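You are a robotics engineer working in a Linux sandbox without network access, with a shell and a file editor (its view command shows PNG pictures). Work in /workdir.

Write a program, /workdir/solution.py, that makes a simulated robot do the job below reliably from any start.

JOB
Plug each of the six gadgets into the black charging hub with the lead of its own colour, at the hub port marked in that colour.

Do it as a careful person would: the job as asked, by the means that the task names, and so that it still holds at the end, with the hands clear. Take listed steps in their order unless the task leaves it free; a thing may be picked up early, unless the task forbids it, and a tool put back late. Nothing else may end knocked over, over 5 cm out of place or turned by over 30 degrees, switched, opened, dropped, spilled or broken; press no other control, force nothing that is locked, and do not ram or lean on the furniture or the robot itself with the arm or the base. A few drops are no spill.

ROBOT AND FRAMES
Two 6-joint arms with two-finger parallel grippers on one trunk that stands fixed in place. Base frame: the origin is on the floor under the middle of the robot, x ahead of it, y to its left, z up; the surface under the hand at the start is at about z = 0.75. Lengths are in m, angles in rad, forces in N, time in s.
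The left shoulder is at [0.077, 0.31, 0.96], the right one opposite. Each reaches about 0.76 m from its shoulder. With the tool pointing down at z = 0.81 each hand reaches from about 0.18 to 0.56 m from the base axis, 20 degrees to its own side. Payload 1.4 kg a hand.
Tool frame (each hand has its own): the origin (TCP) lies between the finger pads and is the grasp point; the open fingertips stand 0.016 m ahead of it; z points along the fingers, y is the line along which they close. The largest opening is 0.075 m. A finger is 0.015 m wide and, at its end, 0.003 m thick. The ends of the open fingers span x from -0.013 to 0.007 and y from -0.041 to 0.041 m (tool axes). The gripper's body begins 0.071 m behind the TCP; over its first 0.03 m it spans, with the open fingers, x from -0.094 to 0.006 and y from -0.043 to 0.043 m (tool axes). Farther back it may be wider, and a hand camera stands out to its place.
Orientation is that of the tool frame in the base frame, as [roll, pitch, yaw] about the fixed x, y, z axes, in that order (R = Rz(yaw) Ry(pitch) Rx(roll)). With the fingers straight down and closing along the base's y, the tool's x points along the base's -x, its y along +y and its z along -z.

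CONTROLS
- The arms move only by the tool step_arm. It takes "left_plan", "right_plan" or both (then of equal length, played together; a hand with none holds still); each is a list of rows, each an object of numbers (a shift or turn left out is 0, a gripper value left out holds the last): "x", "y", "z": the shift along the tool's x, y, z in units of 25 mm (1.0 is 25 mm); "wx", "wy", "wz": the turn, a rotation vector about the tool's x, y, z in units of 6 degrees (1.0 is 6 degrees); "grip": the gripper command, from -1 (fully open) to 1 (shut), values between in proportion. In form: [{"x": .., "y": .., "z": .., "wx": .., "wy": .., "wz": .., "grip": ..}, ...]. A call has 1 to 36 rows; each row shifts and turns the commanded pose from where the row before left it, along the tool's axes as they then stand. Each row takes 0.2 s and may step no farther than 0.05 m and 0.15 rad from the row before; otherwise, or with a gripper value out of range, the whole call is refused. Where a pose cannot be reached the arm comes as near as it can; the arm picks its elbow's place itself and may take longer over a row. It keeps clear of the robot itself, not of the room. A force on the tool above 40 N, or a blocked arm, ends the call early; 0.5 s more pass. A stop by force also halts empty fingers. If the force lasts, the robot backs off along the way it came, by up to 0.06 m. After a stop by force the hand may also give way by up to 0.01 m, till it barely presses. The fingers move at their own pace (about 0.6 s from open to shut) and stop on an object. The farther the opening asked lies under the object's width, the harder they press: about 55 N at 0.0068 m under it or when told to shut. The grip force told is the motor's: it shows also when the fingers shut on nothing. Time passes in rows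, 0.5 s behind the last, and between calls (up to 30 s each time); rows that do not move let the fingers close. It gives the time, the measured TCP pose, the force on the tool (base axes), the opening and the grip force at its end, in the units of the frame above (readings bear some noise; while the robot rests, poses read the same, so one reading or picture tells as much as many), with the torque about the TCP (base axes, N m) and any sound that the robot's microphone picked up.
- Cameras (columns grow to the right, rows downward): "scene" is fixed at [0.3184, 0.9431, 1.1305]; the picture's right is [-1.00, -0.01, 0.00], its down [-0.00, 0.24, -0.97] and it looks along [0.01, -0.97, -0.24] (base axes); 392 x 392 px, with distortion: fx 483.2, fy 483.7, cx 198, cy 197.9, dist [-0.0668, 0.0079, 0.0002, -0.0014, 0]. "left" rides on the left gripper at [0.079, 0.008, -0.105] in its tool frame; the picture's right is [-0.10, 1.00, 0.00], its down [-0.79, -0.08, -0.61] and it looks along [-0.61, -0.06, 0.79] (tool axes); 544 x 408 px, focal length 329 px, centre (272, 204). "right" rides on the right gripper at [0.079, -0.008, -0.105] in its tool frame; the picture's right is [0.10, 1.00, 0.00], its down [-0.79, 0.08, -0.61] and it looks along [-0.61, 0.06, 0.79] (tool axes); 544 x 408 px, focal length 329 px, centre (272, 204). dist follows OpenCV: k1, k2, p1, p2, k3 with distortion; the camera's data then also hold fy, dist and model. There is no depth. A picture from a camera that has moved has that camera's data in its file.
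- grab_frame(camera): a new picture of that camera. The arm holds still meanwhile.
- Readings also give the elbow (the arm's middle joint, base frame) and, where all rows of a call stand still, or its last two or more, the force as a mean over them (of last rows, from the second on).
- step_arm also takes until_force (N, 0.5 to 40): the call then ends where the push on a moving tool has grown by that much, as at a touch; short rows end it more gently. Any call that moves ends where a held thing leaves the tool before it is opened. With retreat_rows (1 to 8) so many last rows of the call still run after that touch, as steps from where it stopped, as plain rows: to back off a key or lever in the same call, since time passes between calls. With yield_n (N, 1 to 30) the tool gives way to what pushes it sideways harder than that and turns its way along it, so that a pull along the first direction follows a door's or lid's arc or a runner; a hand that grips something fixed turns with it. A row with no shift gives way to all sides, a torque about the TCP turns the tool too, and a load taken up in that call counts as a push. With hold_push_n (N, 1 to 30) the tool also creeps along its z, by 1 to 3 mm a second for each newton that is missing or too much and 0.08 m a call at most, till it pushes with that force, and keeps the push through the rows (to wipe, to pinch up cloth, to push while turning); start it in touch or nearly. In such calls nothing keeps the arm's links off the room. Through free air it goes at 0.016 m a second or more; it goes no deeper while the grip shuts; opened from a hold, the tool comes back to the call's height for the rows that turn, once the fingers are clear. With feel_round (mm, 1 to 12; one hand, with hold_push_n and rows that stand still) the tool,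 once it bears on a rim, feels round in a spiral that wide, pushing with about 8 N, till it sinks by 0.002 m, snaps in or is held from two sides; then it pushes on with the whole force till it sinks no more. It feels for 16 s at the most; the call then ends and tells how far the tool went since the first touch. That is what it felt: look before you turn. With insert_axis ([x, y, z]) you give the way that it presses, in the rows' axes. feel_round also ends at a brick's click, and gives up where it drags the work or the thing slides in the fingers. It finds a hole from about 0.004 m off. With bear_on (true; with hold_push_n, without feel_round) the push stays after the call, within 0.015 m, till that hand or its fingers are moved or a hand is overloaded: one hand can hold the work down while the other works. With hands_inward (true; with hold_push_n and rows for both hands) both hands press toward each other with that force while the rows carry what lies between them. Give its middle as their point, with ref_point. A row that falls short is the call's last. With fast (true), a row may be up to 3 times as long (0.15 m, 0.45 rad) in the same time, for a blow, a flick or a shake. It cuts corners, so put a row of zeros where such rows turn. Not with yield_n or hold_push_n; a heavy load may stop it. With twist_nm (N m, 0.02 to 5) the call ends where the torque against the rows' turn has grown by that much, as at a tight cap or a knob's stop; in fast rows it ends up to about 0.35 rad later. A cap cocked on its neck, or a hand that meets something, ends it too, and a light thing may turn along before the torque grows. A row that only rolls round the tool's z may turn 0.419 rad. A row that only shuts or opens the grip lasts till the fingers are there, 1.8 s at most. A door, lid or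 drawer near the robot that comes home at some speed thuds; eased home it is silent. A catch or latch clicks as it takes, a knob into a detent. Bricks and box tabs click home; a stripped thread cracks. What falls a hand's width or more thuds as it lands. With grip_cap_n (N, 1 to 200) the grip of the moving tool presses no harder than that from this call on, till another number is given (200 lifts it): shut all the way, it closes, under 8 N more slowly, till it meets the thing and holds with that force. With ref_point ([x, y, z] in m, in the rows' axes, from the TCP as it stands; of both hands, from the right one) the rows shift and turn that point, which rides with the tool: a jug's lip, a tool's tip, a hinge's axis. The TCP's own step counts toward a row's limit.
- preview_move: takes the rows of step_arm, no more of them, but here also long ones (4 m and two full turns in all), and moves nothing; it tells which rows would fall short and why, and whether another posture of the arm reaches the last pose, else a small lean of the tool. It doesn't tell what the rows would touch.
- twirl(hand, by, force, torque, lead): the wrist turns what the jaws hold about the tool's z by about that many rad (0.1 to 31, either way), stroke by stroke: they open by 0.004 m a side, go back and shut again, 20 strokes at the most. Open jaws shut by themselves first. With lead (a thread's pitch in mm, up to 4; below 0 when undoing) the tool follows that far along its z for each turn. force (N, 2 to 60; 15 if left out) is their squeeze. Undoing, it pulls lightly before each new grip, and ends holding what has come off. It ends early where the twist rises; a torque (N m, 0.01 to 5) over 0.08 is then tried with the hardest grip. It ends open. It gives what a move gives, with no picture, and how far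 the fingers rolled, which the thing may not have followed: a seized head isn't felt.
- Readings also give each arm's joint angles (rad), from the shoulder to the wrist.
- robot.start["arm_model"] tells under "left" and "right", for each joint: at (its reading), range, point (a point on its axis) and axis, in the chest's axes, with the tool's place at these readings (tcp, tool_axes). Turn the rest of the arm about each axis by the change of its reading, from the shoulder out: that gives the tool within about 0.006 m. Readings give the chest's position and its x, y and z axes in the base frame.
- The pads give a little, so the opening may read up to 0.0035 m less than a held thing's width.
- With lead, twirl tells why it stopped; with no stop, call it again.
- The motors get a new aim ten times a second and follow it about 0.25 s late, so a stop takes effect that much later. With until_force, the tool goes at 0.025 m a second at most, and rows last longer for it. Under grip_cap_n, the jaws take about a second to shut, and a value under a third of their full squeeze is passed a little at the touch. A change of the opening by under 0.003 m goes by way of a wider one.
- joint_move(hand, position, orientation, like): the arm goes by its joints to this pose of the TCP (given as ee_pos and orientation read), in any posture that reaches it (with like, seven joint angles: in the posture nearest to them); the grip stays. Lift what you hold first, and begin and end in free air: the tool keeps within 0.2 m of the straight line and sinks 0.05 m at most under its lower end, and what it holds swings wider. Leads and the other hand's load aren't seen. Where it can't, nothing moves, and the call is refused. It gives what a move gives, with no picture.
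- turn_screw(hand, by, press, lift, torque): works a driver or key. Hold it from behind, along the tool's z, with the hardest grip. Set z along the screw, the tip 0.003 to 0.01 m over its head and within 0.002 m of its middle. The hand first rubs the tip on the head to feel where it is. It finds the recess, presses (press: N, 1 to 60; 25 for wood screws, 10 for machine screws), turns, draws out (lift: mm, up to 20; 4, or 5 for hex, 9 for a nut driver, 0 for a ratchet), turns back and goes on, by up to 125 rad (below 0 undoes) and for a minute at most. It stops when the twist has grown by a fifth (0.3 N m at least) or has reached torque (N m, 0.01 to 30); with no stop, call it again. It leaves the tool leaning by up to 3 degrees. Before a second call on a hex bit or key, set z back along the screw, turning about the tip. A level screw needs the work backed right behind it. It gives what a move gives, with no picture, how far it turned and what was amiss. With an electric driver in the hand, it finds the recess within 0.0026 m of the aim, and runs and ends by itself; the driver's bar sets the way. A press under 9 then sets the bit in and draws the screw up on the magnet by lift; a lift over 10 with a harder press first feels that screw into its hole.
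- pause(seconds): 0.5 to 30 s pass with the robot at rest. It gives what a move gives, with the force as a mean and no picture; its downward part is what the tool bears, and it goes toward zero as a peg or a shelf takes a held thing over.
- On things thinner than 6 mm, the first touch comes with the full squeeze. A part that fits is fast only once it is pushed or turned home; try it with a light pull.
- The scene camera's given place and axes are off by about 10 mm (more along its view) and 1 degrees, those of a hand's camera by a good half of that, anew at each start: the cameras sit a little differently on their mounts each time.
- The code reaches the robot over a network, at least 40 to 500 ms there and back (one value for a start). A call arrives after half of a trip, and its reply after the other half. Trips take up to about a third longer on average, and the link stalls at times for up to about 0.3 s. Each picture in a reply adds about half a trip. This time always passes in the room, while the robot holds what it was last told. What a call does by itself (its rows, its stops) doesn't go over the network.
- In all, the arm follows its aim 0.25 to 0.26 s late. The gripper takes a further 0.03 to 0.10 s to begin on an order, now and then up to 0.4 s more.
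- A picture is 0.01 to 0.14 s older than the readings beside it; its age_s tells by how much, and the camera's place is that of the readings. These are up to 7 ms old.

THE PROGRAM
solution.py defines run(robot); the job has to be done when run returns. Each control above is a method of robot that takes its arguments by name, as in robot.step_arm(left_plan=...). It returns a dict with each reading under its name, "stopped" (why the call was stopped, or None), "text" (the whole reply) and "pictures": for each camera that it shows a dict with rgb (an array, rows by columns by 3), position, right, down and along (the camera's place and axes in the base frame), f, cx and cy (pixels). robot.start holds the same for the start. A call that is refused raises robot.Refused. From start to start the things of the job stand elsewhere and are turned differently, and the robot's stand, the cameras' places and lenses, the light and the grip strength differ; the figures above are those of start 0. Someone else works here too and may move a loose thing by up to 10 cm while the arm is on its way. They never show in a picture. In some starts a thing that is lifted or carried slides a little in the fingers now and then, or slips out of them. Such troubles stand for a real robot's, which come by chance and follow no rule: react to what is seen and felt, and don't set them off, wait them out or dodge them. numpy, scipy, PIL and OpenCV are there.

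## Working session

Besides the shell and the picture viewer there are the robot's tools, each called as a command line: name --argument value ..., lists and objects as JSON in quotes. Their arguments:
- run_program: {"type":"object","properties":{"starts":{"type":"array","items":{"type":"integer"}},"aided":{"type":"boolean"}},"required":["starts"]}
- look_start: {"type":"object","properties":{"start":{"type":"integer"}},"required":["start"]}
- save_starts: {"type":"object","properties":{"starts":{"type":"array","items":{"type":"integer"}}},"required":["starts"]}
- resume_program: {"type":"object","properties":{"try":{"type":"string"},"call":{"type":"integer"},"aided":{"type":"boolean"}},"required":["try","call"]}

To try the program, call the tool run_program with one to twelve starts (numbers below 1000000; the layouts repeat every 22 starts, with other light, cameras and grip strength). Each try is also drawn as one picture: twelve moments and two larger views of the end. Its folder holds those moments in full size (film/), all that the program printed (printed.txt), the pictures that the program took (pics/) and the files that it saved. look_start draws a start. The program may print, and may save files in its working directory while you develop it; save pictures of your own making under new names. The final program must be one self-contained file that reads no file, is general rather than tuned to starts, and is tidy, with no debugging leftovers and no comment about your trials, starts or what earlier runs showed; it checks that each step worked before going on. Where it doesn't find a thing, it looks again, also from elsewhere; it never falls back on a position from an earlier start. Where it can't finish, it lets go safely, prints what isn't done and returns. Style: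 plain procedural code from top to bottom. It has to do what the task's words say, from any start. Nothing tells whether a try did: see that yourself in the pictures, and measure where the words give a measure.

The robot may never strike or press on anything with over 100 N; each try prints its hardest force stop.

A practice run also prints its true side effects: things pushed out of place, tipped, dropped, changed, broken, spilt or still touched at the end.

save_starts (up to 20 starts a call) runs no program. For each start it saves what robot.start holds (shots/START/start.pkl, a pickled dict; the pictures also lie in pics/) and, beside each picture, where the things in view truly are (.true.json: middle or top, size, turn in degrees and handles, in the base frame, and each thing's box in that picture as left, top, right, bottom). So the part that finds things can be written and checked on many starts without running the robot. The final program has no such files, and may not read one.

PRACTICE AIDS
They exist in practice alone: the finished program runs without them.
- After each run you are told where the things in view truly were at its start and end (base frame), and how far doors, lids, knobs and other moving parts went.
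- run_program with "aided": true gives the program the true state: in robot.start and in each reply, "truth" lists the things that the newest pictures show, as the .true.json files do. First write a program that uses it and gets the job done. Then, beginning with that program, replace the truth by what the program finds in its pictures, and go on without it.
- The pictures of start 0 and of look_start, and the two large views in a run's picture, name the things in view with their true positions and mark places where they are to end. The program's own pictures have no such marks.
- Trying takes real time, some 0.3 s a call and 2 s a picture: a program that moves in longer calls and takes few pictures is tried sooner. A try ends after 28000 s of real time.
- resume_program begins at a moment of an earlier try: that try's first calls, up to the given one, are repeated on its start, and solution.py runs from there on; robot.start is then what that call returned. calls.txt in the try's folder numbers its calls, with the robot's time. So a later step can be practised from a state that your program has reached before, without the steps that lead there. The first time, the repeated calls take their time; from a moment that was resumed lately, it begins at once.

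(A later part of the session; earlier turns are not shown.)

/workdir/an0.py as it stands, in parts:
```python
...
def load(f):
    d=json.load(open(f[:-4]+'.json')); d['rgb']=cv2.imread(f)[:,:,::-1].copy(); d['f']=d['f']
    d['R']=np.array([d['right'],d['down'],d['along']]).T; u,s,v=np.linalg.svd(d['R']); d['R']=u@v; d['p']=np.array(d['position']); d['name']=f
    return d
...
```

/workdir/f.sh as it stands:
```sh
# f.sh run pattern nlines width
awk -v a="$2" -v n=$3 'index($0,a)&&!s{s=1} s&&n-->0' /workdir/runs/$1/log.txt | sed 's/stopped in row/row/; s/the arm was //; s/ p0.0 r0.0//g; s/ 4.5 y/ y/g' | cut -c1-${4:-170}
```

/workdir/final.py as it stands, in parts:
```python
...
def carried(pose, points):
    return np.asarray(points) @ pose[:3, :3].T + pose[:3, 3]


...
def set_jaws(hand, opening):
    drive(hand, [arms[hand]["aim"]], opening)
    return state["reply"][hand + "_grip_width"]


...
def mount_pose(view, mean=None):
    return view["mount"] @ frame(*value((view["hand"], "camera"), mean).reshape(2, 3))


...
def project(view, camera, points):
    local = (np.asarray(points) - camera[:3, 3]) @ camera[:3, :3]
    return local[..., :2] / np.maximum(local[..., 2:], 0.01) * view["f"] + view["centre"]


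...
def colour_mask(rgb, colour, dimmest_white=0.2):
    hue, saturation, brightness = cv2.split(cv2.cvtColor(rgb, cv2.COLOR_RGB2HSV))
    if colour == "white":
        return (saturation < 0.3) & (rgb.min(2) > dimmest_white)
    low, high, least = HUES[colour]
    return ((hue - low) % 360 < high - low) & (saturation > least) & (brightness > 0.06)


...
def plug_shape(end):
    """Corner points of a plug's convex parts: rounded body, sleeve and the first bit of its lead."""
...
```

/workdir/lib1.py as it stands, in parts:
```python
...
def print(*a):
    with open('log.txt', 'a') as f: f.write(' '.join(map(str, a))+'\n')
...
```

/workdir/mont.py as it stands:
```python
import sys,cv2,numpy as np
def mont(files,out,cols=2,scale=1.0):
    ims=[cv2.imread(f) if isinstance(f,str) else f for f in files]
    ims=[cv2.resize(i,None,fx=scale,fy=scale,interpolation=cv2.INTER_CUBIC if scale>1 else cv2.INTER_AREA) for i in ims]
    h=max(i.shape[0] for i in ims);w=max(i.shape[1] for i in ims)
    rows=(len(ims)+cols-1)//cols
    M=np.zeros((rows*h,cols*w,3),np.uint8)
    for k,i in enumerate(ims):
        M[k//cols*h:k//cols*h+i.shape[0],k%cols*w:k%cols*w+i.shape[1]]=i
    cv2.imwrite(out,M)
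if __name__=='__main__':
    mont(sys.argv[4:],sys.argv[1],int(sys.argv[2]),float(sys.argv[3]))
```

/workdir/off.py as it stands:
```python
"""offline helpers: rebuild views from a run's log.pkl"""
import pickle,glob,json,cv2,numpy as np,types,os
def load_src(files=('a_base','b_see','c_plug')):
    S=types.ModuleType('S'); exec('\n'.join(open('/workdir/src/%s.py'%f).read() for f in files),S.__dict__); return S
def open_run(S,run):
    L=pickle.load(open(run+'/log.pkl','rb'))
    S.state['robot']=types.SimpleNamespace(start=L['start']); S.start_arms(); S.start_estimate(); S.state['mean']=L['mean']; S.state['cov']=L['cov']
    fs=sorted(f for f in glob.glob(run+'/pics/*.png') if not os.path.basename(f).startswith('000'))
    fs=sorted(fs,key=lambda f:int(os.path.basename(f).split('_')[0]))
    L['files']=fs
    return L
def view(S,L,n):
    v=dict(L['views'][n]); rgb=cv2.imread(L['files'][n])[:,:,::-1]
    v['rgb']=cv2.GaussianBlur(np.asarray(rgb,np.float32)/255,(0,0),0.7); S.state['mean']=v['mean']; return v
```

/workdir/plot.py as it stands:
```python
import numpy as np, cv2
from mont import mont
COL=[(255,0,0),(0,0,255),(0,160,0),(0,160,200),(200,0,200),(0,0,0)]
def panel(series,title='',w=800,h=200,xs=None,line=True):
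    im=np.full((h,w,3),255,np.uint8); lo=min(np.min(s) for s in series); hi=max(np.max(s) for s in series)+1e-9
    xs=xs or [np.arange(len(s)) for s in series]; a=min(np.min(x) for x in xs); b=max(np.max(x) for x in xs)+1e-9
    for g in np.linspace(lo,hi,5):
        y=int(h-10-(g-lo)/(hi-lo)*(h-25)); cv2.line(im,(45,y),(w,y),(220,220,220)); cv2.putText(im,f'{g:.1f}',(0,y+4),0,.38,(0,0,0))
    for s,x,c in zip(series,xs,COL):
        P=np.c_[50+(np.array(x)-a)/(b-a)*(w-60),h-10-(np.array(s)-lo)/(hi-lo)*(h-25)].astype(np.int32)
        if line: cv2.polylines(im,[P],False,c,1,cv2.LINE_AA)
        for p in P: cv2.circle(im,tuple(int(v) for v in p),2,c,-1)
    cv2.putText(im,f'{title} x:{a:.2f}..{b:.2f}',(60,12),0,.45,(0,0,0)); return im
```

View /workdir/v/sl.png

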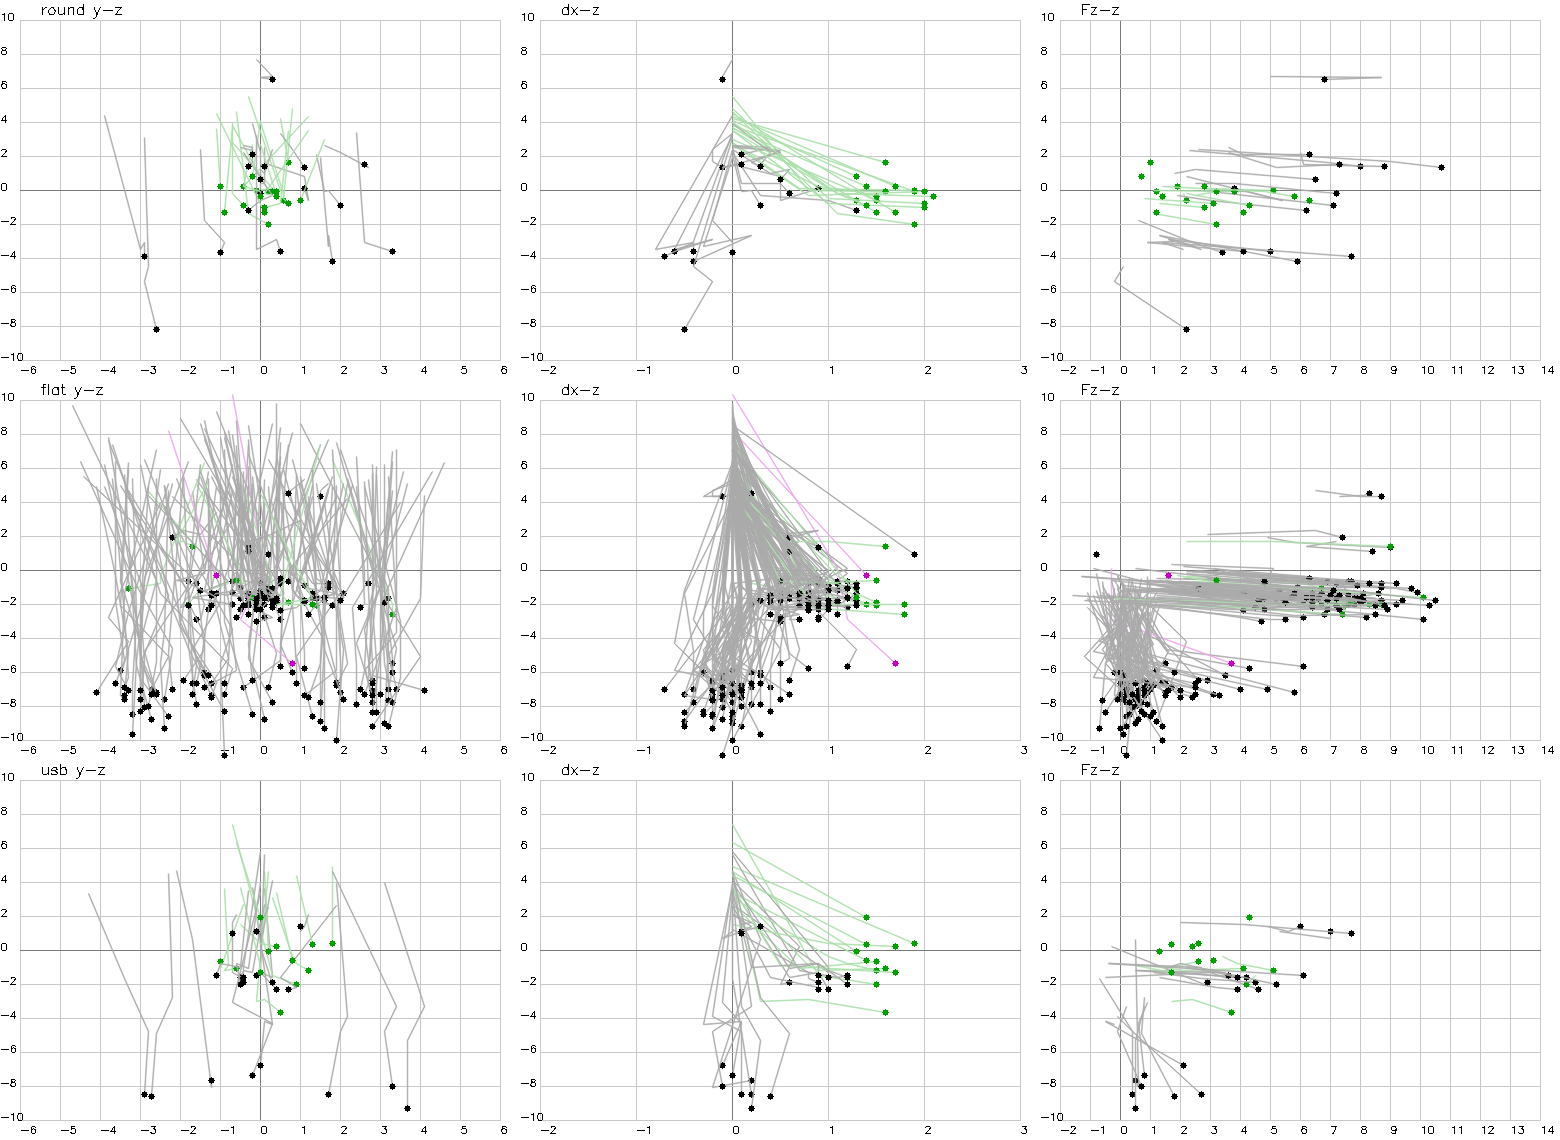

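```bash
cd /workdir && python3 - <<'E'
import pickle,numpy as np
rows=pickle.load(open('sl.pkl','rb'))
for r in rows:
    k='usb' if r['tag'][1]=='u' else 'flat' if r['tag'][0] in 'RYW' else 'round'
    z=r['s'][-1][2]
    if (k=='round' and not r['snap']) or z>3 or (r['push'] and not r['snap']): print(r['run'],r['t'],r['tag'],r['touch'],r['s'][-1],r['F'][-1],len(r['push']))
E
sh f.sh 018_start3 '== Gs!' 42
```

```text
start15  197.3 Gs!l [-5.4, 0.2, 1.5] [-4.5, 1.1, 0.1] [-4.3, 1.8, 3.8] 0
start15  211.0 Gs!l [-5.3, 1.4, 2.1] [-5.0, 2.0, -0.9] [-5.9, 1.4, 7.1] 0
start15  222.2 Gs!l [-5.8, 0.1, 2.5] [-5.2, -0.0, -0.2] [-3.9, 1.5, 7.2] 0
start15  607.5 Rs!l [1.4, -0.7, 10.3] [3.1, 0.8, -5.5] [-3.1, 0.9, 3.7] 5
start16  761.3 Rs!l [-6.0, 1.1, 5.3] [-5.8, 0.7, 4.5] [-5.9, 0.4, 8.3] 0
start16  771.7 Rs!l [-5.9, 1.7, 5.1] [-6.0, 1.5, 4.3] [-6.2, 0.0, 8.7] 0
start18  216.0 Gs!l [-5.7, -0.4, 2.2] [-4.4, -0.3, -1.2] [-4.0, 0.8, 6.2] 0
start2  432.1 Rs!l [2.6, -2.3, 8.2] [4.0, -1.1, -0.3] [-2.7, 0.4, 1.6] 5
start21  203.1 Gs!l [-2.5, 0.3, 2.4] [-2.0, 0.0, 0.6] [-4.6, 1.1, 6.5] 0
start3  188.6 Gs!l [-7.8, -0.1, 3.2] [-8.4, 0.5, -3.6] [-1.9, -0.1, 5.0] 0
start3  200.4 Gs!l [-8.0, 1.5, 1.9] [-8.4, 1.8, -4.2] [-4.2, 0.1, 5.9] 0
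start3  214.1 Gs!l [-8.1, -1.5, 2.4] [-8.1, -1.0, -3.7] [-5.3, 0.0, 3.4] 0
start3  225.3 Gs!l [-5.4, -0.1, 7.7] [-5.5, 0.3, 6.5] [-4.3, 0.2, 6.8] 0
start3  236.5 Gs!l [-7.9, 2.4, 3.4] [-8.3, 3.3, -3.6] [-4.1, -0.2, 4.1] 0
start3  247.9 Gs!l [-7.5, -3.9, 4.4] [-8.2, -2.9, -3.9] [-2.6, -0.4, 7.7] 0
start3  299.1 Gs!l [-5.0, -0.5, 2.5] [-4.7, -0.3, 1.4] [-4.9, 0.3, 8.0] 0
start3  309.9 Gs!l [-4.5, 0.5, 3.3] [-4.6, 1.1, 1.3] [-7.8, -0.8, 10.7] 0
start3  320.4 Gs!l [-4.8, -0.4, 2.6] [-4.7, -0.2, 2.1] [-4.9, 1.0, 6.3] 0
start3  331.5 Gs!l [-5.2, -0.2, 3.9] [-4.9, 0.1, 1.4] [-4.5, 0.0, 8.8] 0
start3  342.5 Gs!l [-4.9, 1.6, 2.6] [-4.8, 2.6, 1.5] [-3.6, -0.4, 7.3] 0
start3  353.8 Gs!l [-7.1, -2.9, 3.1] [-7.6, -2.6, -8.2] [-3.8, 1.3, 2.2] 0
 169.0 == Gs! left call 100
 171.8  see 35 ['0.80/0.97'] Gs (-60.3 297.7 y18.4) true (-63.0 297.0 4 y19 t90 h9)
 177.9   picked 0.0113 z 2.9 (-58.0 299.0 28 y19 t91 h9)
 182.5  held 37 w 0.0113 guess [11.8  2.5] fit [8.8 7.3] pitch 10.6 (-67.1 149.4 40.6 y-0.2 p10.5 r0.4) true (-66.8 150.0 35 y1 t90 h9) own False 4
 185.9    near [-12.9  -0.1   4.2] (-24.8 150.8 37 y1 t80 h16) 
 188.6    touch [-7.8 -0.1  3.2] (-20.8 150.8 36 y-0 t79 h17) [-0.9, 0.8, 0.6]
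 190.6    slide [-8.4 -0.1 -3.5] (-20.8 150.8 30 y1 t80 h16) [-4.7, 0.2, 2.7]
 191.9    slide [-8.   0.4 -2.9] (-20.8 150.8 30 y-0 t79 h16) [-2.5, -0.6, 1.6]
 193.6    slide [-8.4  0.5 -3.6] (-20.8 150.8 30 y-0 t80 h16) [-1.9, -0.1, 5.0]
 197.7    near [-14.2   1.4   3.3] (-25.8 151.8 36 y-0 t80 h16) 
 200.4    touch [-8.   1.5  1.9] (-20.8 151.8 35 y-0 t79 h17) [-0.6, 0.3, -0.4]
 202.0    slide [-8.3  1.7 -3.3] (-20.8 151.8 30 y-0 t80 h16) [-0.4, 0.2, 2.5]
 203.1    slide [-7.8  1.7 -2.7] (-20.8 151.8 30 y-0 t80 h16) [-1.2, 0.9, 1.3]
 204.5    slide [-8.4  1.8 -4.2] (-20.8 151.8 30 y-0 t80 h16) [-4.2, 0.1, 5.9]
 208.7    near [-13.2  -0.6   2.8] (-24.8 149.8 36 y-0 t80 h16) 
 211.4    near [-12.2  -1.4   3.3] (-24.8 148.8 36 y-0 t80 h16) 
 214.1    touch [-8.1 -1.5  2.4] (-20.8 149.8 36 y-0 t79 h17) [-2.0, 0.4, 0.1]
 215.9    slide [-8.3 -1.4 -1.8] (-20.8 149.8 31 y-0 t80 h16) [-1.9, -0.8, 0.6]
 217.0    slide [-8.1 -0.9 -3.1] (-20.8 149.8 30 y-0 t80 h16) [-1.6, 0.4, 2.4]
 218.2    slide [-8.1 -1.  -3.7] (-20.8 149.8 30 y-0 t80 h16) [-5.3, 0.0, 3.4]
 222.6    near [-13.1   0.5   6.8] (-24.8 150.8 40 y-0 t80 h17) 
 225.3    touch [-5.4 -0.1  7.7] (-17.8 150.8 41 y-0 t80 h16) [-1.6, -0.1, 1.9]
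 227.4    slide [-5.5  0.3  6.7] (-17.8 150.8 40 y-0 t81 h16) [-4.4, -0.3, 5.0]
 228.5    slide [-5.5 -0.   6.6] (-17.8 150.8 40 y-0 t81 h16) [-4.5, 0.1, 8.7]
 229.6    slide [-5.5  0.3  6.5] (-17.8 150.8 40 y-0 t81 h16) [-4.3, 0.2, 6.8]
 233.8    near [-11.6   3.1   5.7] (-23.8 153.8 39 y-0 t81 h16) 
 236.5    touch [-7.9  2.4  3.4] (-20.8 153.8 36 y-0 t80 h16) [-0.8, -0.5, -0.2]
 238.5    slide [-8.3  2.6 -3. ] (-20.8 153.8 30 y-0 t81 h16) [-1.2, 0.8, 1.8]
 239.6    slide [-8.3  2.6 -3.1] (-20.8 153.8 30 y-0 t80 h16) [-3.5, 0.3, 0.9]
 241.1    slide [-8.3  3.3 -3.6] (-20.8 153.8 30 y-0 t80 h16) [-4.1, -0.2, 4.1]
 245.3    near [-13.4  -3.    4.2] (-25.8 146.8 38 y-0 t80 h16) 
 247.9    touch [-7.5 -3.9  4.4] (-20.8 146.8 37 y-0 t80 h16) [-0.7, 0.6, 0.9]
 250.0    slide [-8.3 -3.  -3.5] (-20.8 146.8 30 y-0 t80 h16) [-1.3, 0.2, 2.1]
 251.5    slide [-7.9 -2.9 -3.1] (-20.8 146.8 30 y-0 t80 h16) [-2.8, 0.2, 1.4]
 253.1    slide [-8.2 -2.9 -3.9] (-20.8 146.8 30 y-0 t80 h16) [-2.6, -0.4, 7.7]
 254.6   INSERT FAILED
 261.2   done (-76.8 150.1 4 y-5 t90 h9)
 263.2  see 38 ['0.83/0.96', '0.95/0.80'] Gs (-74.0 149.9 y-6.4) true (-76.8 150.1 4 y-5 t90 h9) Gu (-82.4 97.9 y-16.3) true (-85.0 99.1 4 y-15 t90 h9)
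 263.2 == Gu115 left call 160
 266.2  see 39 ['0.98/0.79', '0.83/0.94'] Gs (-72.8 151.1 y-5.2) true (-76.8 150.1 4 y-5 t90 h9) Gu (-80.6 98.0 y-15.0) true (-85.0 99.1 4 y-15 t90 h9)
 272.4   picked 0.0148 z 3.3 (-81.1 98.1 26 y-15 t90 h10)
 278.8   done (-109.0 116.2 5 y-0 t90 h9)
```

```bash
cd /workdir && sh f.sh 018_start2 '== Rs!' 30; echo; sh f.sh 018_start2 '== Gs!' 8;  sh f.sh 018_start21 '== Bs!' 8; grep -n -B4 -A3 'NONE' runs/018_start18/log.txt | cut -c1-170; tail -22 runs/018_start21/log.txt | cut -c1-170
```

```text
 412.1 == Rs! left call 256
 415.6  see 62 ['0.61/0.73'] Rs (-106.3 186.7 y41.6) true (-113.6 175.8 7 y44 t82 h17)
 422.0   picked 0.0112 z 5.5 (-113.6 176.8 27 y41 t83 h13)
 426.6  held 64 w 0.0112 guess [9.  2.5] fit [8.1 1.5] pitch -1.7 (-64.4 226.6 35.0 y0.1 p-1.9 r0.4) true (-75.0 225.6 37 y0 t83 h14) own False 1
 429.5    near [-14.3  -0.2   2.4] (-37.0 223.3 44 y0 t85 h13) 
 432.1    touch [ 2.6 -2.3  8.2] (-20.1 221.8 49 y0 t87 h11) [0.1, 1.2, -0.5]
 433.9    slide [ 4.  -1.1 -0.3] (-19.1 221.8 41 y0 t85 h12) [-2.7, 0.4, 1.6]
 436.5    push 10.5 [ 6.7 -1.   0.9] (-19.1 221.8 41 y0 t85 h13) [-9.9, -0.2, 1.2]
 438.5    push 12.5 [ 7.4 -0.5  1. ] (-19.1 221.8 41 y0 t85 h13) [-11.6, -1.2, 2.0]
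 440.5    push 15 [ 7.9 -0.5  1. ] (-19.1 221.8 41 y0 t85 h12) [-14.3, 0.1, 2.7]
 442.5    push 17 [ 8.5 -0.4  1.1] (-19.1 221.8 41 y0 t85 h12) [-17.6, 0.5, 3.3]
 445.0        ['row 7 (left hand): blocked;=']
 445.0    push 19 [-6.6  1.6 -4.7] (-30.0 223.1 37 y-1 t82 h15) [0.1, -0.4, 0.4]
 447.0    ease [ 5.2  0.1 -1.6] (-19.1 221.8 40 y0 t85 h13) [-3.9, -0.2, 0.6]
 451.1    near [-6.  -0.   6.1] (-30.0 223.1 47 y0 t87 h11) 
 453.9    near [-9.2 -0.1  4.9] (-32.0 223.2 46 y0 t86 h12) 
 456.4    near [-11.4   1.9   4.6] (-35.0 225.3 46 y0 t85 h12) 
 459.0    touch [ 2.5 -0.3  8.5] (-21.0 223.8 49 y0 t87 h11) [0.5, 0.0, 0.1]
 460.8    slide [4.4 0.2 0.9] (-19.0 222.7 42 y0 t86 h12) [-2.9, 0.0, -0.8]

 170.7 == Gs! left call 102
 173.4  see 35 ['0.78/0.94'] Gs (-60.4 297.3 y21.4) true (-63.6 296.3 4 y21 t90 h9)
 178.8   picked 0.0112 z 3.9 (-60.6 296.2 27 y21 t90 h9)
 183.1  held 37 w 0.0112 guess [9.8 2.5] NONE true (-65.4 151.2 35 y0 t90 h9) own False 5
 183.1   INSERT FAILED
 189.6   done (-76.4 150.6 4 y-10 t90 h9)
 191.4  see 38 ['0.94/0.78', '0.80/0.92'] Gs (-73.7 151.4 y-9.8) true (-76.4 150.6 4 y-10 t90 h9) Gu (-86.8 98.9 y-18.4) true (-90.1 99.0 4 y-18 t90 h9)
 191.4 == Gu115 left call 118
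 307.8 == Bs! left call 172
 310.7  see 46 ['0.93/0.78', '0.81/0.93'] Bs (-94.9 209.7 y12.9) true (-98.8 208.2 5 y12 t89 h10) Bu (-98.1 182.0 y19.7) true (-106.6 181.4 7 y17 t86 h16)
 316.9   picked 0.0112 z 8.4 (-107.9 205.5 22 y14 t86 h12)
 321.2  held 48 w 0.0112 guess [0.9 2.5] NONE true (-70.0 299.4 31 y1 t86 h12) own False 1
 321.2   INSERT FAILED
 328.4   done (-81.0 298.7 4 y0 t90 h9)
 331.0  see 49 ['0.68/0.87', '0.85/0.81'] Bs (-77.2 301.7 y0.0) true (-81.0 298.7 4 y0 t90 h9) Bu (-94.1 184.1 y-23.6) true (-98.5 183.2 5 y-23 t87 h12)
 331.0 == Bu265 left call 188
202- 725.8  see 66 ['0.93/0.78', '0.81/0.92'] Rs (-72.7 226.7 4.5 y-8.6 p0.0 r0.0) true (-76.6 226.1 4 y-8 t90 h9) Ru (-49.9 186.0 4.5 y-11.6 p0.0 r0.0) true (-53.8 186.9
203- 725.8 == Rs! left call 419
204- 728.7  see 67 ['0.78/0.96', '0.82/0.79'] Rs (-72.8 226.3 4.5 y-8.6 p0.0 r0.0) true (-76.6 226.1 4 y-8 t90 h9) Ru (-49.6 184.8 4.5 y-11.6 p0.0 r0.0) true (-53.8 186.9
205- 735.1   picked 0.0113 z 2.4 (-72.6 226.1 29 y-8 t91 h9)
206: 739.3  held 69 w 0.0113 guess [10.7  2.5] NONE true (-66.6 225.0 36 y1 t90 h10) own True 2
207- 739.3   INSERT FAILED
208- 746.6   done (-76.5 227.1 4 y-8 t90 h9)
209- 748.5  see 70 ['0.81/0.92', '0.92/0.79'] Rs (-72.2 227.2 4.5 y-7.7 p0.0 r0.0) true (-76.5 227.1 4 y-8 t90 h9) Ru (-50.4 186.7 4.5 y-10.3 p0.0 r0.0) true (-53.8 186.9
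 678.7  see 77 []
 678.7 SEARCH ['white']
 680.6  see 78 ['0.69/0.79'] Ws (-75.9 -300.2 4.5 y-46.3 p0.0 r0.0) true -
 680.6 found Ws (-75.9 -300.2 4.5 y-46.3 p0.0 r0.0)
 680.6 == Ws! right call 404
 684.2  see 79 []
 684.2   PICK FAILED 0.0241 z 100.1 -
 684.2   done -
 687.8  see 80 ['0.44/0.60'] Ws (-74.5 -299.5 4.5 y-45.0 p0.0 r0.0) true -
 687.8 == Ws! right call 408
 691.2  see 81 []
 691.2   PICK FAILED 0.0241 z 74.7 -
 691.2   done -
 694.6  see 82 []
 694.6 SEARCH ['white']
 738.2  see 95 ['0.82/0.92', '0.76/0.62'] Ws (-77.6 -300.9 4.5 y-47.1 p0.0 r0.0) true -
 738.2 found Ws (-77.6 -300.9 4.5 y-47.1 p0.0 r0.0)
 738.2 == Ws! right call 442
 742.2  see 96 []
 742.2   PICK FAILED 0.0241 z 97.6 -
 742.2   done -
 745.9  see 97 ['0.45/0.62'] Ws (-74.3 -299.9 4.5 y-45.0 p0.0 r0.0) true -
```

```bash
cd /workdir && cat > hv.py <<'E'
"""show held views: python3 hv.py out run:n ..."""
import sys,cv2,numpy as np
from off import *
from mont import mont
S=load_src()
def balanced(S,L,n):
    hand=L['views'][n]['hand']
    key=('bal',hand)
    if key not in L:
        meds=[]
        for k,v in enumerate(L['views'][:24]):
            if v['hand']==hand and v['reply'][hand+'_grip_width']<0.04 and not v.get('tag'):
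                r=view(S,L,k)['rgb']; meds.append(np.median(r[:len(r)//3],axis=(0,1)))
        L[key]=S.BOARD/np.median(meds,axis=0)
    v=view(S,L,n); v['rgb']=(v['rgb']*L[key]).astype(np.float32); return v
def tile(S,v,poses,half=60,sc=3):
    cam=S.mount_pose(v); c=S.project(v,cam,[0.005,0,0.0025]).round().astype(int)
    m=S.colour_mask(v['rgb'],v['name'][0])
    out=[]
    for im in ((np.clip(v['rgb'][:,:,::-1]*1.5,0,1)*255).astype(np.uint8),np.dstack([m*150]*3).astype(np.uint8)):
        big=cv2.resize(im[c[1]-half:c[1]+half,c[0]-half*2//3:c[0]+half*2//3],None,fx=sc,fy=sc,interpolation=cv2.INTER_CUBIC)
        for pose,col in zip(poses,((255,255,0),(0,255,255))):
            if pose is None or len(out)==0: continue
            for part in S.plug_shape(v['name'][1])[:2]:
                pts=((S.project(v,cam,S.carried(pose,part))-(c[0]-half*2//3,c[1]-half)+0.5)*sc-0.5)*16
                cv2.polylines(big,[cv2.convexHull(pts.round().astype(np.int32))],True,col,1,cv2.LINE_AA,4)
        out.append(big[::-1,::-1])
    return np.hstack(out)
if __name__=='__main__':
    T=[]
    for a in sys.argv[2:]:
        run,n=a.split(':'); L=open_run(S,'runs/'+run); v=balanced(S,L,int(n))
        t=tile(S,v,[v['guess'],v['held']]).copy(); cv2.putText(t,a,(3,14),0,.5,(255,255,255)); T.append(t)
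    while len(T)%3: T.append(T[0]*0)
    cv2.imwrite(sys.argv[1],np.vstack([np.hstack(T[i:i+3]) for i in range(0,len(T),3)]))
E
grep -h ' held ' runs/018_start3/log.txt | cut -c1-170; python3 hv.py v/h.png 018_start3:37 018_start3:43 018_start2:37 018_start18:69 018_start2:64 018_start21:48 018_start0:55 018_start5:69 018_start15:37
```

```text
 182.5  held 37 w 0.0113 guess [11.8  2.5] fit [8.8 7.3] pitch 10.6 (-67.1 149.4 40.6 y-0.2 p10.5 r0.4) true (-66.8 150.0 35 y1 t90 h9) own False 4
 293.2  held 43 w 0.0113 guess [10.8  2.5] fit [10.2  4.9] pitch 5.1 (-63.9 150.0 38.1 y-0.1 p5.1 r0.3) true (-64.8 150.0 35 y-0 t90 h10) own False 4
 398.2  held 49 w 0.0113 guess [10.   2.5] fit [10.   2.6] pitch 0.5 (-66.1 152.0 35.3 y0.2 p0.0 r0.3) true (-67.8 152.0 34 y-0 t90 h9) own False 4
 471.8  held 57 w 0.0113 guess [9.6 2.5] fit [9.  2.9] pitch 0.7 (-64.9 298.3 36.3 y0.2 p0.3 r-0.1) true (-68.0 299.0 35 y-0 t90 h10) own False 1
 579.2  held 67 w 0.0113 guess [9.8 2.5] fit [8.7 2.1] pitch 0.3 (-63.9 225.4 33.2 y0.2 p-0.3 r0.0) true (-68.4 225.0 33 y1 t89 h9) own True 2
 702.9  held 73 w 0.0113 guess [10.3  2.5] fit [10.5  2.9] pitch 0.3 (-64.8 224.8 33.5 y0.2 p-0.2 r0.2) true (-69.4 225.0 32 y1 t89 h9) own True 2
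 799.1  held 77 w 0.0113 guess [10.   2.5] fit [8.9 2.4] pitch 0.0 (-64.1 224.5 36.2 y-0.1 p-0.1 r0.2) true (-68.4 225.0 35 y-0 t90 h9) own True 2
```

View /workdir/v/h.png

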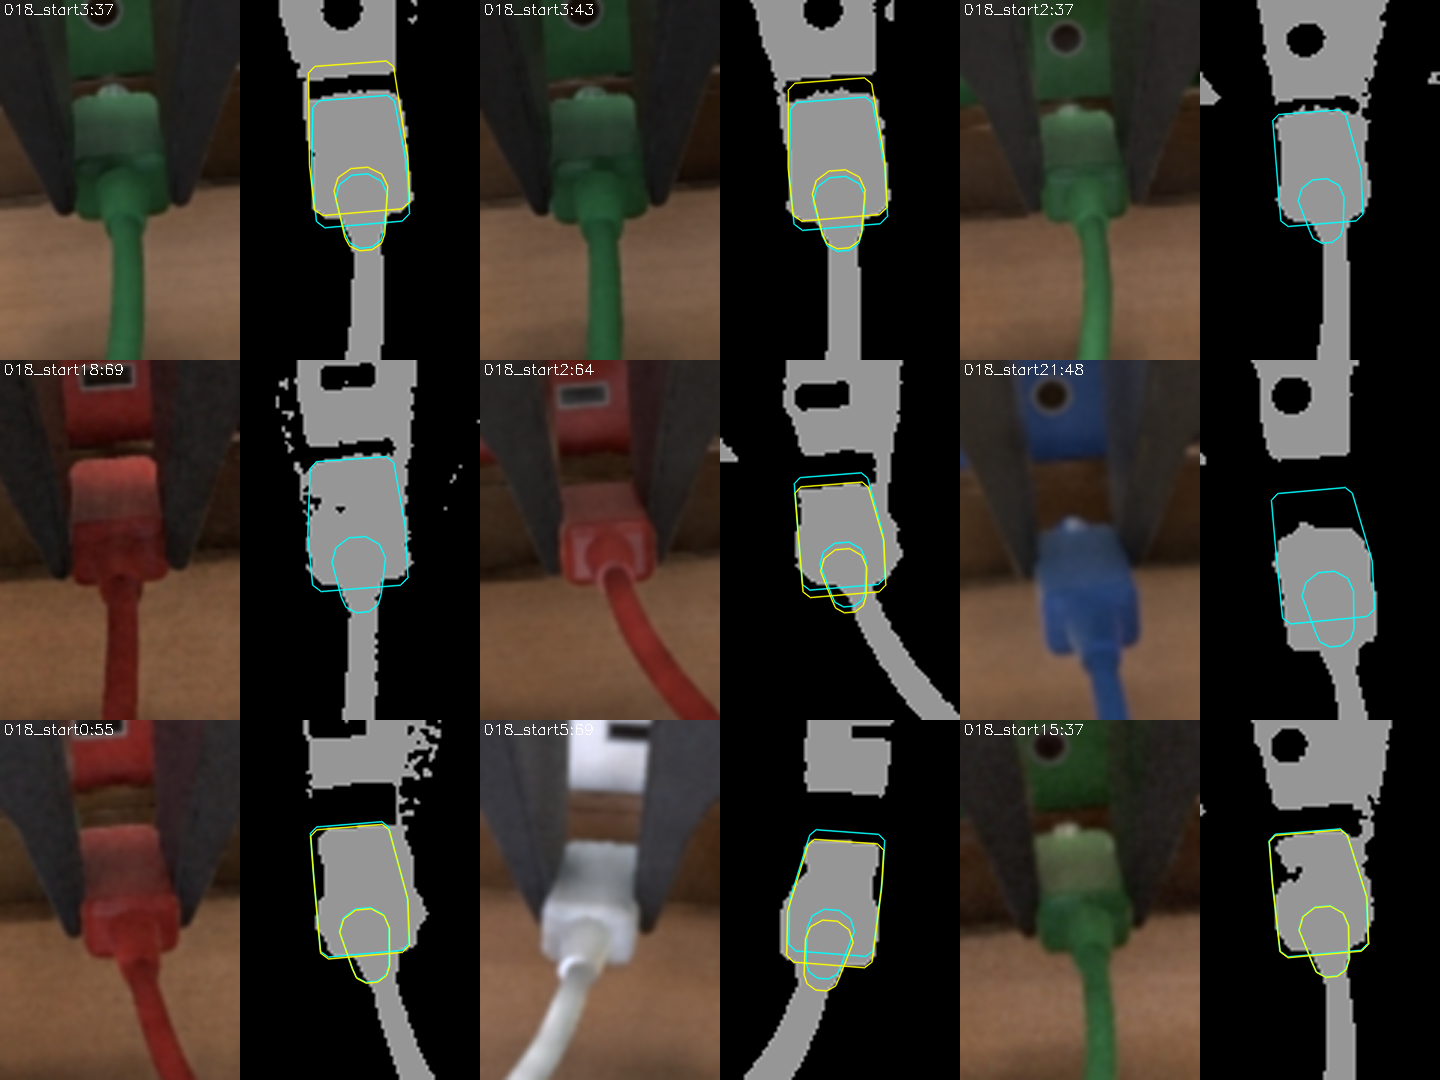

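```bash
cd /workdir && python3 - <<'E'
import pickle,numpy as np,itertools
rows=pickle.load(open('sl.pkl','rb'))
kind=lambda r:'usb' if r['tag'][1]=='u' else 'flat' if r['tag'][0] in 'RYW' else 'round'
print('pushes: advance at each push')
for k in ('usb','flat','round'):
    for r in rows:
        if kind(r)==k and r['push']: print(k,r['run'][5:],r['tag'],'touch %.1f'%r['touch'][0],'z %.1f'%r['s'][-1][2],[round(p[1][0]-r['touch'][0],1) for p in r['push']],[ (round(p[2][0]),round(p[2][2])) for p in r['push']],r['snap'])
print('per grasp y caught(+)/missed(-)')
grp=[]
for r in rows:
    if grp and grp[-1][-1]['run']==r['run'] and grp[-1][-1]['tag']==r['tag'] and float(r['t'])-float(grp[-1][-1]['t'])<24: grp[-1].append(r)
    else: grp.append([r])
c=lambda r: r['snap'] or (len(r['s'])==3 and r['s'][-1][2]>-3.3)
print('first-try',np.mean([c(g[0]) for g in grp]),len(grp))
for g in grp:
    if len(g)>=4: print(g[0]['run'][5:],g[0]['tag'],'x%.1f'%g[0]['touch'][0],' '.join(('%.1f' if c(r) else '[%.1f]')%r['s'][0][1] for r in sorted(g,key=lambda r:r['s'][0][1])))
E
sh f.sh 018_start16 ' 761.3' 3
```

```text
pushes: advance at each push
usb 0 Wu!r touch -6.3 z 0.4 [7.6, 12.3] [(-10, 2), (-8, 0)] True
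usb 0 Pu!r touch -5.2 z -3.7 [6.5, 11.4] [(-9, 1), (-11, 2)] True
usb 0 Yu!l touch -3.3 z -2.0 [7.0, 12.0] [(-10, 0), (-9, 1)] True
usb 0 Gu!r touch -4.4 z -0.1 [6.5, 11.6] [(-11, 0), (-12, 1)] True
usb 0 Ru!l touch -5.3 z -0.7 [6.9, 11.5] [(-9, 2), (-9, 2)] True
usb 0 Bu!l touch -5.7 z -1.1 [6.7, 11.6] [(-9, 2), (-11, 2)] True
usb 15 Wu!r touch -5.9 z 0.2 [6.9, 11.9] [(-9, 2), (-10, 1)] True
usb 18 Wu!r touch -5.2 z -1.2 [7.3, 11.9] [(-10, 2), (-11, 3)] True
usb 18 Pu!r touch -6.6 z -0.6 [6.8, 11.5] [(-8, 0), (-9, -2)] True
usb 18 Yu!l touch -5.5 z -1.3 [8.7, 12.0] [(-8, 0), (-10, 2)] True
usb 21 Wu!r touch -5.2 z 0.3 [6.9, 11.4] [(-11, 1), (-10, -1)] True
usb 5 Wu!r touch -6.9 z 1.9 [6.5, 11.5] [(-8, 1), (-11, -2)] True
flat 0 Rs!l touch -3.6 z -2.1 [8.9] [(-9, 0)] True
flat 0 Ws!r touch -2.5 z -2.0 [5.2, 9.2] [(-10, 2), (-11, 1)] True
flat 0 Ys!r touch -3.3 z -1.1 [5.4, 9.2] [(-10, 1), (-9, 2)] True
flat 15 Rs!l touch 1.4 z -5.5 [5.6, 6.1, 7.0, 7.4, 7.8] [(-10, 2), (-12, 2), (-16, 3), (-18, 3), (-19, 4)] False
flat 15 Rs!l touch -1.7 z -2.6 [8.8] [(-9, 1)] True
flat 18 Rs!l touch -5.1 z -1.6 [5.6, 9.3] [(-9, 1), (-11, 0)] True
flat 18 Ws!r touch -2.6 z -1.9 [5.7, 9.7] [(-11, 2), (-12, 1)] True
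flat 18 Ys!r touch -4.9 z 1.4 [5.8, 9.2] [(-10, 2), (-10, 1)] True
flat 2 Rs!l touch 2.6 z -0.3 [4.1, 4.8, 5.3, 5.9, -9.2] [(-10, 1), (-12, 2), (-14, 3), (-18, 3), (0, 0)] False
flat 21 Rs!l touch -2.3 z -0.6 [5.5, 9.7] [(-10, 0), (-11, 1)] True
flat 5 Rs!l touch -1.5 z -2.0 [9.2] [(-9, 0)] True
round 0 Gs!l touch -5.9 z -0.0 [7.0, 11.6] [(-10, 2), (-12, 4)] True
round 0 Bs!l touch -4.8 z -0.1 [7.4, 12.0] [(-10, 2), (-10, 1)] True
round 0 Ps!r touch -4.8 z 0.2 [7.1, 12.0] [(-8, 2), (-9, -1)] True
round 15 Gs!l touch -6.9 z -0.1 [7.0, 11.3] [(-7, 1), (-10, 0)] True
round 15 Bs!l touch -4.3 z -2.0 [9.0, 11.5] [(-7, 1), (-10, 0)] True
round 16 Gs!l touch -7.0 z -0.1 [6.9, 11.5] [(-10, -1), (-10, -1)] True
round 16 Bs!l touch -5.3 z -0.6 [7.3, 11.7] [(-7, 0), (-10, 0)] True
round 18 Gs!l touch -6.5 z -0.6 [6.9, 10.6] [(-9, 1), (-8, -2)] True
round 18 Bs!l touch -6.1 z -0.8 [6.6, 7.9, 7.8] [(-8, 0), (-9, -1), (1, 1)] True
round 18 Ps!r touch -5.6 z 0.8 [6.7, 11.7] [(-9, -1), (-8, -2)] True
round 2 Gs!l touch -4.6 z -0.4 [6.9, 11.5] [(-10, 2), (-10, 1)] True
round 2 Bs!l touch -4.3 z -1.3 [7.6, 11.3] [(-9, 2), (-9, -2)] True
round 21 Gs!l touch -4.3 z 1.6 [7.4, 11.9] [(-9, 2), (-11, 2)] True
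round 21 Bs!l touch -5.9 z -1.3 [7.5, 8.2, 12.3] [(-8, 0), (-11, 1), (-13, 0)] True
round 3 Gs!l touch -6.6 z -1.0 [7.3, 11.9] [(-10, 1), (-12, 0)] True
round 3 Bs!l touch -5.8 z -0.4 [7.9, 11.9] [(-7, 2), (-12, 0)] True
round 5 Gs!l touch -6.1 z 0.2 [7.5, 11.9] [(-10, 2), (-10, -2)] True
round 5 Bs!l touch -4.1 z -0.9 [7.0, 11.7] [(-10, 0), (-8, -1)] True
per grasp y caught(+)/missed(-)
first-try 0.8428571428571429 70
0 Rs!l x-1.5 [-3.2] [-1.8] 0.2 0.2 0.4 2.6
0 Ys!r x-3.2 [-2.9] -1.4 -0.8 0.2 0.7 [2.7]
0 Yu!l x-3.6 [-1.7] 0.0 0.3 0.3
0 Ys!r x-3.6 -2.5 -1.4 -0.5 [0.9] [1.0] [3.0]
0 Ru!l x-7.4 [-3.4] -0.7 -0.2 -0.0 0.5 [3.4]
15 Gs!l x-5.4 0.1 0.5 1.1 1.6
15 Rs!l x-1.8 [-3.1] [-1.6] [-0.0] [0.6] 1.4 2.9
15 Rs!l x1.8 [-2.5] [0.1] [0.6] [1.0]
15 Rs!l x-1.4 [-2.3] [-0.1] 1.1 1.7 3.3
15 Ws!r x-3.9 [-3.5] [-1.8] -0.6 -0.1 [1.4] [2.9]
15 Ws!r x-2.3 [-2.3] -1.0 -0.4 -0.0 [1.9] [2.8]
15 Ws!r x-0.5 [-3.2] -1.4 -0.4 -0.4 [2.0] [3.2]
16 Rs!l x-3.2 [-2.6] -0.6 0.1 0.2 1.8 [2.3]
16 Rs!l x-2.7 [-1.8] -0.7 -0.6 0.4 1.5 [3.0]
16 Rs!l x-3.5 [-3.0] [-1.2] 0.4 0.6 1.4 [3.1]
16 Rs!l x-4.2 [-2.2] [-1.8] 0.4 0.9 1.1 [4.0]
16 Rs!l x-6.0 [-3.8] [-1.8] [-0.1] 0.6 1.5 [3.0]
18 Rs!l x-4.6 [-3.0] [-0.7] -0.3 0.1 0.8 2.6
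18 Rs!l x-4.0 [-3.1] [-1.2] -0.2 0.0 0.8 [3.1]
18 Rs!l x-4.0 [-2.4] [-0.8] -0.1 -0.1 1.9 [3.5]
18 Ws!r x-2.3 [-2.0] 0.1 0.5 [1.6]
18 Ys!r x-4.8 -2.1 -1.5 -0.0 0.1 [1.9] [3.0]
18 Gu!l x-6.0 [-2.2] -0.5 -0.4 -0.3 [2.2] [4.1]
21 Ws!r x-3.5 [-3.6] -1.3 -0.4 0.2 [1.9] [2.7]
3 Gs!l x-7.8 [-3.0] [-1.4] [-0.1] 0.3 [1.7] [2.6]
3 Gs!l x-5.0 [-2.8] -0.2 -0.2 -0.0 0.8 2.0
3 Rs!l x-2.2 [-3.1] [-1.8] -0.2 0.2 1.0 [3.4]
3 Rs!l x-2.9 [-3.4] [-1.0] -0.2 0.4 1.2 3.0
3 Rs!l x-2.9 [-2.9] [-0.9] [-0.7] 0.4 1.8 [3.0]
5 Rs!l x-1.8 [-2.9] [-2.2] -0.3 -0.1 0.8 2.0
5 Wu!r x-4.9 -0.7 -0.1 -0.0 1.1
5 Ws!r x-1.7 [-3.6] -0.8 -0.6 -0.3 [1.4] [3.0]
5 Ws!r x-2.5 [-3.3] -1.9 -0.0 0.1 [1.6] [3.4]
5 Ws!r x-2.0 [-3.5] -1.8 -0.3 -0.0 [1.6] [2.8]
5 Ws!r x-2.4 [-3.4] -1.4 -0.5 -0.2 [1.9] [3.1]
 761.3    touch [-6.   1.1  5.3] (-17.9 224.7 39 y0 t83 h13) [-2.3, -0.2, 1.4]
 763.1    slide [-6.3  0.6  4.3] (-17.9 224.7 39 y0 t84 h14) [-6.5, -0.2, 7.3]
 764.2    slide [-5.9  0.6  4.4] (-17.9 224.7 39 y0 t84 h14) [-4.5, 0.6, 8.1]
```

```bash
cd /workdir && python3 - <<'E'
import pickle,numpy as np,itertools,collections
rows=pickle.load(open('sl.pkl','rb'))
grp=[]
for r in rows:
    if grp and grp[-1][-1]['run']==r['run'] and grp[-1][-1]['tag']==r['tag'] and float(r['t'])-float(grp[-1][-1]['t'])<30 and len(grp[-1])<6: grp[-1].append(r)
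    else: grp.append([r])
c=lambda r: r['snap'] or (len(r['s'])==3 and r['s'][-1][2]>-3.3)
T=collections.defaultdict(lambda:collections.defaultdict(list)); D=collections.defaultdict(list)
for g in grp:
    for r,y in zip(g,(0,1.5,-1.5,0,3,-3)):
        T[r['tag']][y].append(c(r)); D[r['tag']].append((r['near'][1]-y,r['touch'][1]-y,r['s'][0][1]-y,r['near'][2],r['touch'][2]))
for t in sorted(T): print(t,' '.join('%s:%d/%d'%(y,sum(T[t][y]),len(T[t][y])) for y in sorted(T[t])),np.mean(D[t],0).round(1),np.std(D[t],0).round(1))
E
grep -h -A1 'near' runs/018_start1[568]/log.txt | grep -E ' 22[0-9]\.' | cut -c8-70 | awk 'NR<=40'
```

```text
Bs!l 0:8/8 [-0.  -0.2 -0.   3.4  4.1] [0.2 0.8 0.5 0.4 0.4]
Bu!l 0:1/1 [ 0.2 -0.9 -0.8  3.   3.6] [0. 0. 0. 0. 0.]
Gs!l -3:0/2 -1.5:2/3 0:12/13 1.5:4/5 3:1/2 [-0.  -0.2  0.1  4.   3.2] [0.3 0.7 0.6 1.2 1.3]
Gu!l -3:0/1 -1.5:1/1 0:2/2 1.5:0/1 3:0/1 [0.1 0.4 0.5 4.6 4.3] [0.4 0.4 0.6 1.5 0.7]
Gu!r 0:1/1 [0.4 0.1 0.2 4.6 4.6] [0. 0. 0. 0. 0.]
Ps!r 0:2/2 [-0.3  0.6 -0.3  3.8  4.2] [0.1 0.6 0.1 0.4 0.1]
Pu!r 0:2/2 [-0.2  0.3  0.4  3.4  4. ] [0.4 0.1 0.5 0.4 0.6]
Rs!l -3:0/15 -1.5:2/16 0:29/37 1.5:17/19 3:6/16 [-0.1 -0.3  0.   4.5  5.9] [0.5 1.  0.5 1.3 1.5]
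Ru!l -3:0/1 -1.5:1/1 0:3/3 1.5:1/1 3:0/1 [-0.2 -0.2 -0.2  3.5  3.2] [0.3 0.7 0.6 1.3 1.3]
Ws!r -3:0/8 -1.5:8/10 0:18/19 1.5:0/10 3:0/8 [-0.  -0.4 -0.1  4.5  6. ] [0.5 0.7 0.4 1.3 1.2]
Wu!r -1.5:1/1 0:4/6 1.5:3/3 [ 0.  -0.   0.1  4.2  3.4] [0.7 0.5 0.5 1.2 1.4]
Ys!r -3:2/3 -1.5:3/3 0:5/6 1.5:1/3 3:0/3 [0.  0.6 0.  4.3 5.1] [0.4 0.8 0.5 1.  1.1]
Yu!l -1.5:0/1 0:3/3 1.5:1/1 [ 0.  -0.6 -0.2  4.6  4.7] [0.5 0.4 0.7 1.6 1.4]
   touch [-5.8  0.1  2.5] (-18.9 150.2 38 y-0 t90 h9) [-0.8, -0
   near [-12.4  -0.5   4.1] (-30.2 222.7 42 y-0 t91 h9) 
   touch [-1.8 -1.   5.1] (-19.2 223.2 42 y-0 t91 h10) [0.3, -0
   near [-12.4   1.    5.2] (-30.3 224.7 43 y-0 t91 h9) 
   touch [-1.9  0.6  5.9] (-19.3 224.2 43 y-0 t91 h10) [-1.3, -
   near [-10.9  -2.5   4.5] (-29.1 220.8 42 y-0 t91 h9) 
   near [-12.2  -2.7   3.9] (-30.1 220.7 42 y-0 t91 h10) 
   near [-11.9  -2.1   3.4] (-29.2 221.8 41 y-0 t91 h10) 
   touch [-2.2 -4.4  5.5] (-20.1 221.2 43 y-0 t91 h10) [1.5, 0.
   near [-11.8  -0.4   7.5] (-29.2 223.8 45 y-0 t91 h10) 
   touch [-1.9 -1.1  9.3] (-19.2 223.2 47 y-0 t91 h9) [-0.1, -0
   near [-10.9   3.6   5.9] (-28.4 227.8 44 y-0 t91 h10) 
   touch [-2.   1.9  7.5] (-19.4 227.2 45 y-0 t91 h10) [0.0, 0.
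   touch [-2.3 -4.5  6.4] (-20.1 221.2 44 y-0 t91 h10) [-1.4, 1
   near [-13.2   0.5   3. ] (-35.3 224.5 44 y-0 t93 h11) 
   touch [ 1.8 -2.   8.9] (-19.3 224.2 49 y1 t95 h12) [0.6, -0.
   near [-10.8   2.3   4.3] (-32.3 225.6 45 y-0 t93 h11) 
   near [-10.6   0.4   4. ] (-32.3 224.6 45 y-0 t93 h12) 
   near [-13.    1.6   4.3] (-34.3 225.5 45 y-0 t93 h11) 
   touch [2.1 0.4 6.8] (-19.3 225.2 48 y-0 t95 h13) [-0.2, -1.0
   near [-11.6  -2.2   4.6] (-33.2 221.6 45 y-0 t93 h11) 
   touch [ 1.9 -3.7  7.4] (-20.1 221.2 48 y-0 t95 h12) [0.0, 0.
   near [-10.2   0.5   7.5] (-32.3 224.6 48 y-0 t93 h11) 
   touch [ 1.4 -0.7 10.3] (-20.2 223.2 51 y-0 t95 h12) [-1.1, 0
   near [-13.1   2.4   5.3] (-35.4 226.5 46 y-0 t93 h11) 
   touch [2.1 1.  8.6] (-19.3 226.2 49 y-0 t95 h12) [0.6, 0.3, 
   near [-10.3  -3.7   5.9] (-32.1 220.6 47 y-0 t93 h11) 
   touch [ 2.4 -4.7  9.7] (-19.1 221.2 50 y-0 t95 h12) [0.9, -0
   near [-12.1   0.8   3.6] (-30.3 224.7 42 y-0 t90 h9) 
   near [-11.9  -1.1   4.3] (-30.2 222.7 43 y-0 t91 h9) 
   near [-12.6  -0.2   3.5] (-30.2 223.7 42 y-0 t90 h9) 
   touch [-1.4 -0.3  6.8] (-19.3 224.2 45 y-0 t91 h10) [-0.1, -
   near [-9.8  1.3  5.3] (-27.3 224.9 44 y-0 t90 h10) 
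   touch [-1.6  0.8  6.5] (-19.3 225.2 45 y-0 t91 h10) [0.2, -0
   near [-10.4  -0.8   5.2] (-28.2 222.8 44 y-0 t90 h10) 
   touch [-1.3 -3.   6.2] (-19.1 221.2 45 y-0 t91 h9) [-1.4, 0.
   near [-11.   -0.6   8. ] (-29.2 223.8 47 y-0 t91 h10) 
   touch [-1.4 -0.9  8.1] (-19.2 223.2 47 y-0 t91 h10) [-0.7, 1
   near [-11.7   2.7   5.9] (-29.4 226.8 45 y-0 t90 h9) 
   touch [-1.7  1.8  6.5] (-19.4 227.2 45 y-0 t91 h10) [-0.9, 1
```

```bash
cd /workdir && python3 - <<'E'
import pickle,numpy as np,itertools,collections,cv2
from plot import panel
rows=pickle.load(open('sl.pkl','rb'))
kind=lambda r:'usb' if r['tag'][1]=='u' else 'flat' if r['tag'][0] in 'RYW' else 'round'
P=[]
for k in ('usb','flat','round'):
    g=[r for r in rows if kind(r)==k]
    a=np.array([[r['touch'][0],r['s'][-1][2]] for r in g if r['snap']])
    b=np.array([[r['touch'][0],r['s'][-1][2]] for r in g if not r['snap'] and r['F'][-1][2]>3])
    d=np.array([[r['touch'][0],r['s'][-1][2]] for r in g if not r['snap'] and r['F'][-1][2]<=3]+[[-9,-11],[3,7]])
    P.append(panel([a[:,1],b[:,1],d[:,1]],k,900,330,[a[:,0],b[:,0],d[:,0]],False))
cv2.imwrite('v/p.png',np.vstack(P))
E
```

```text
(no output)
```

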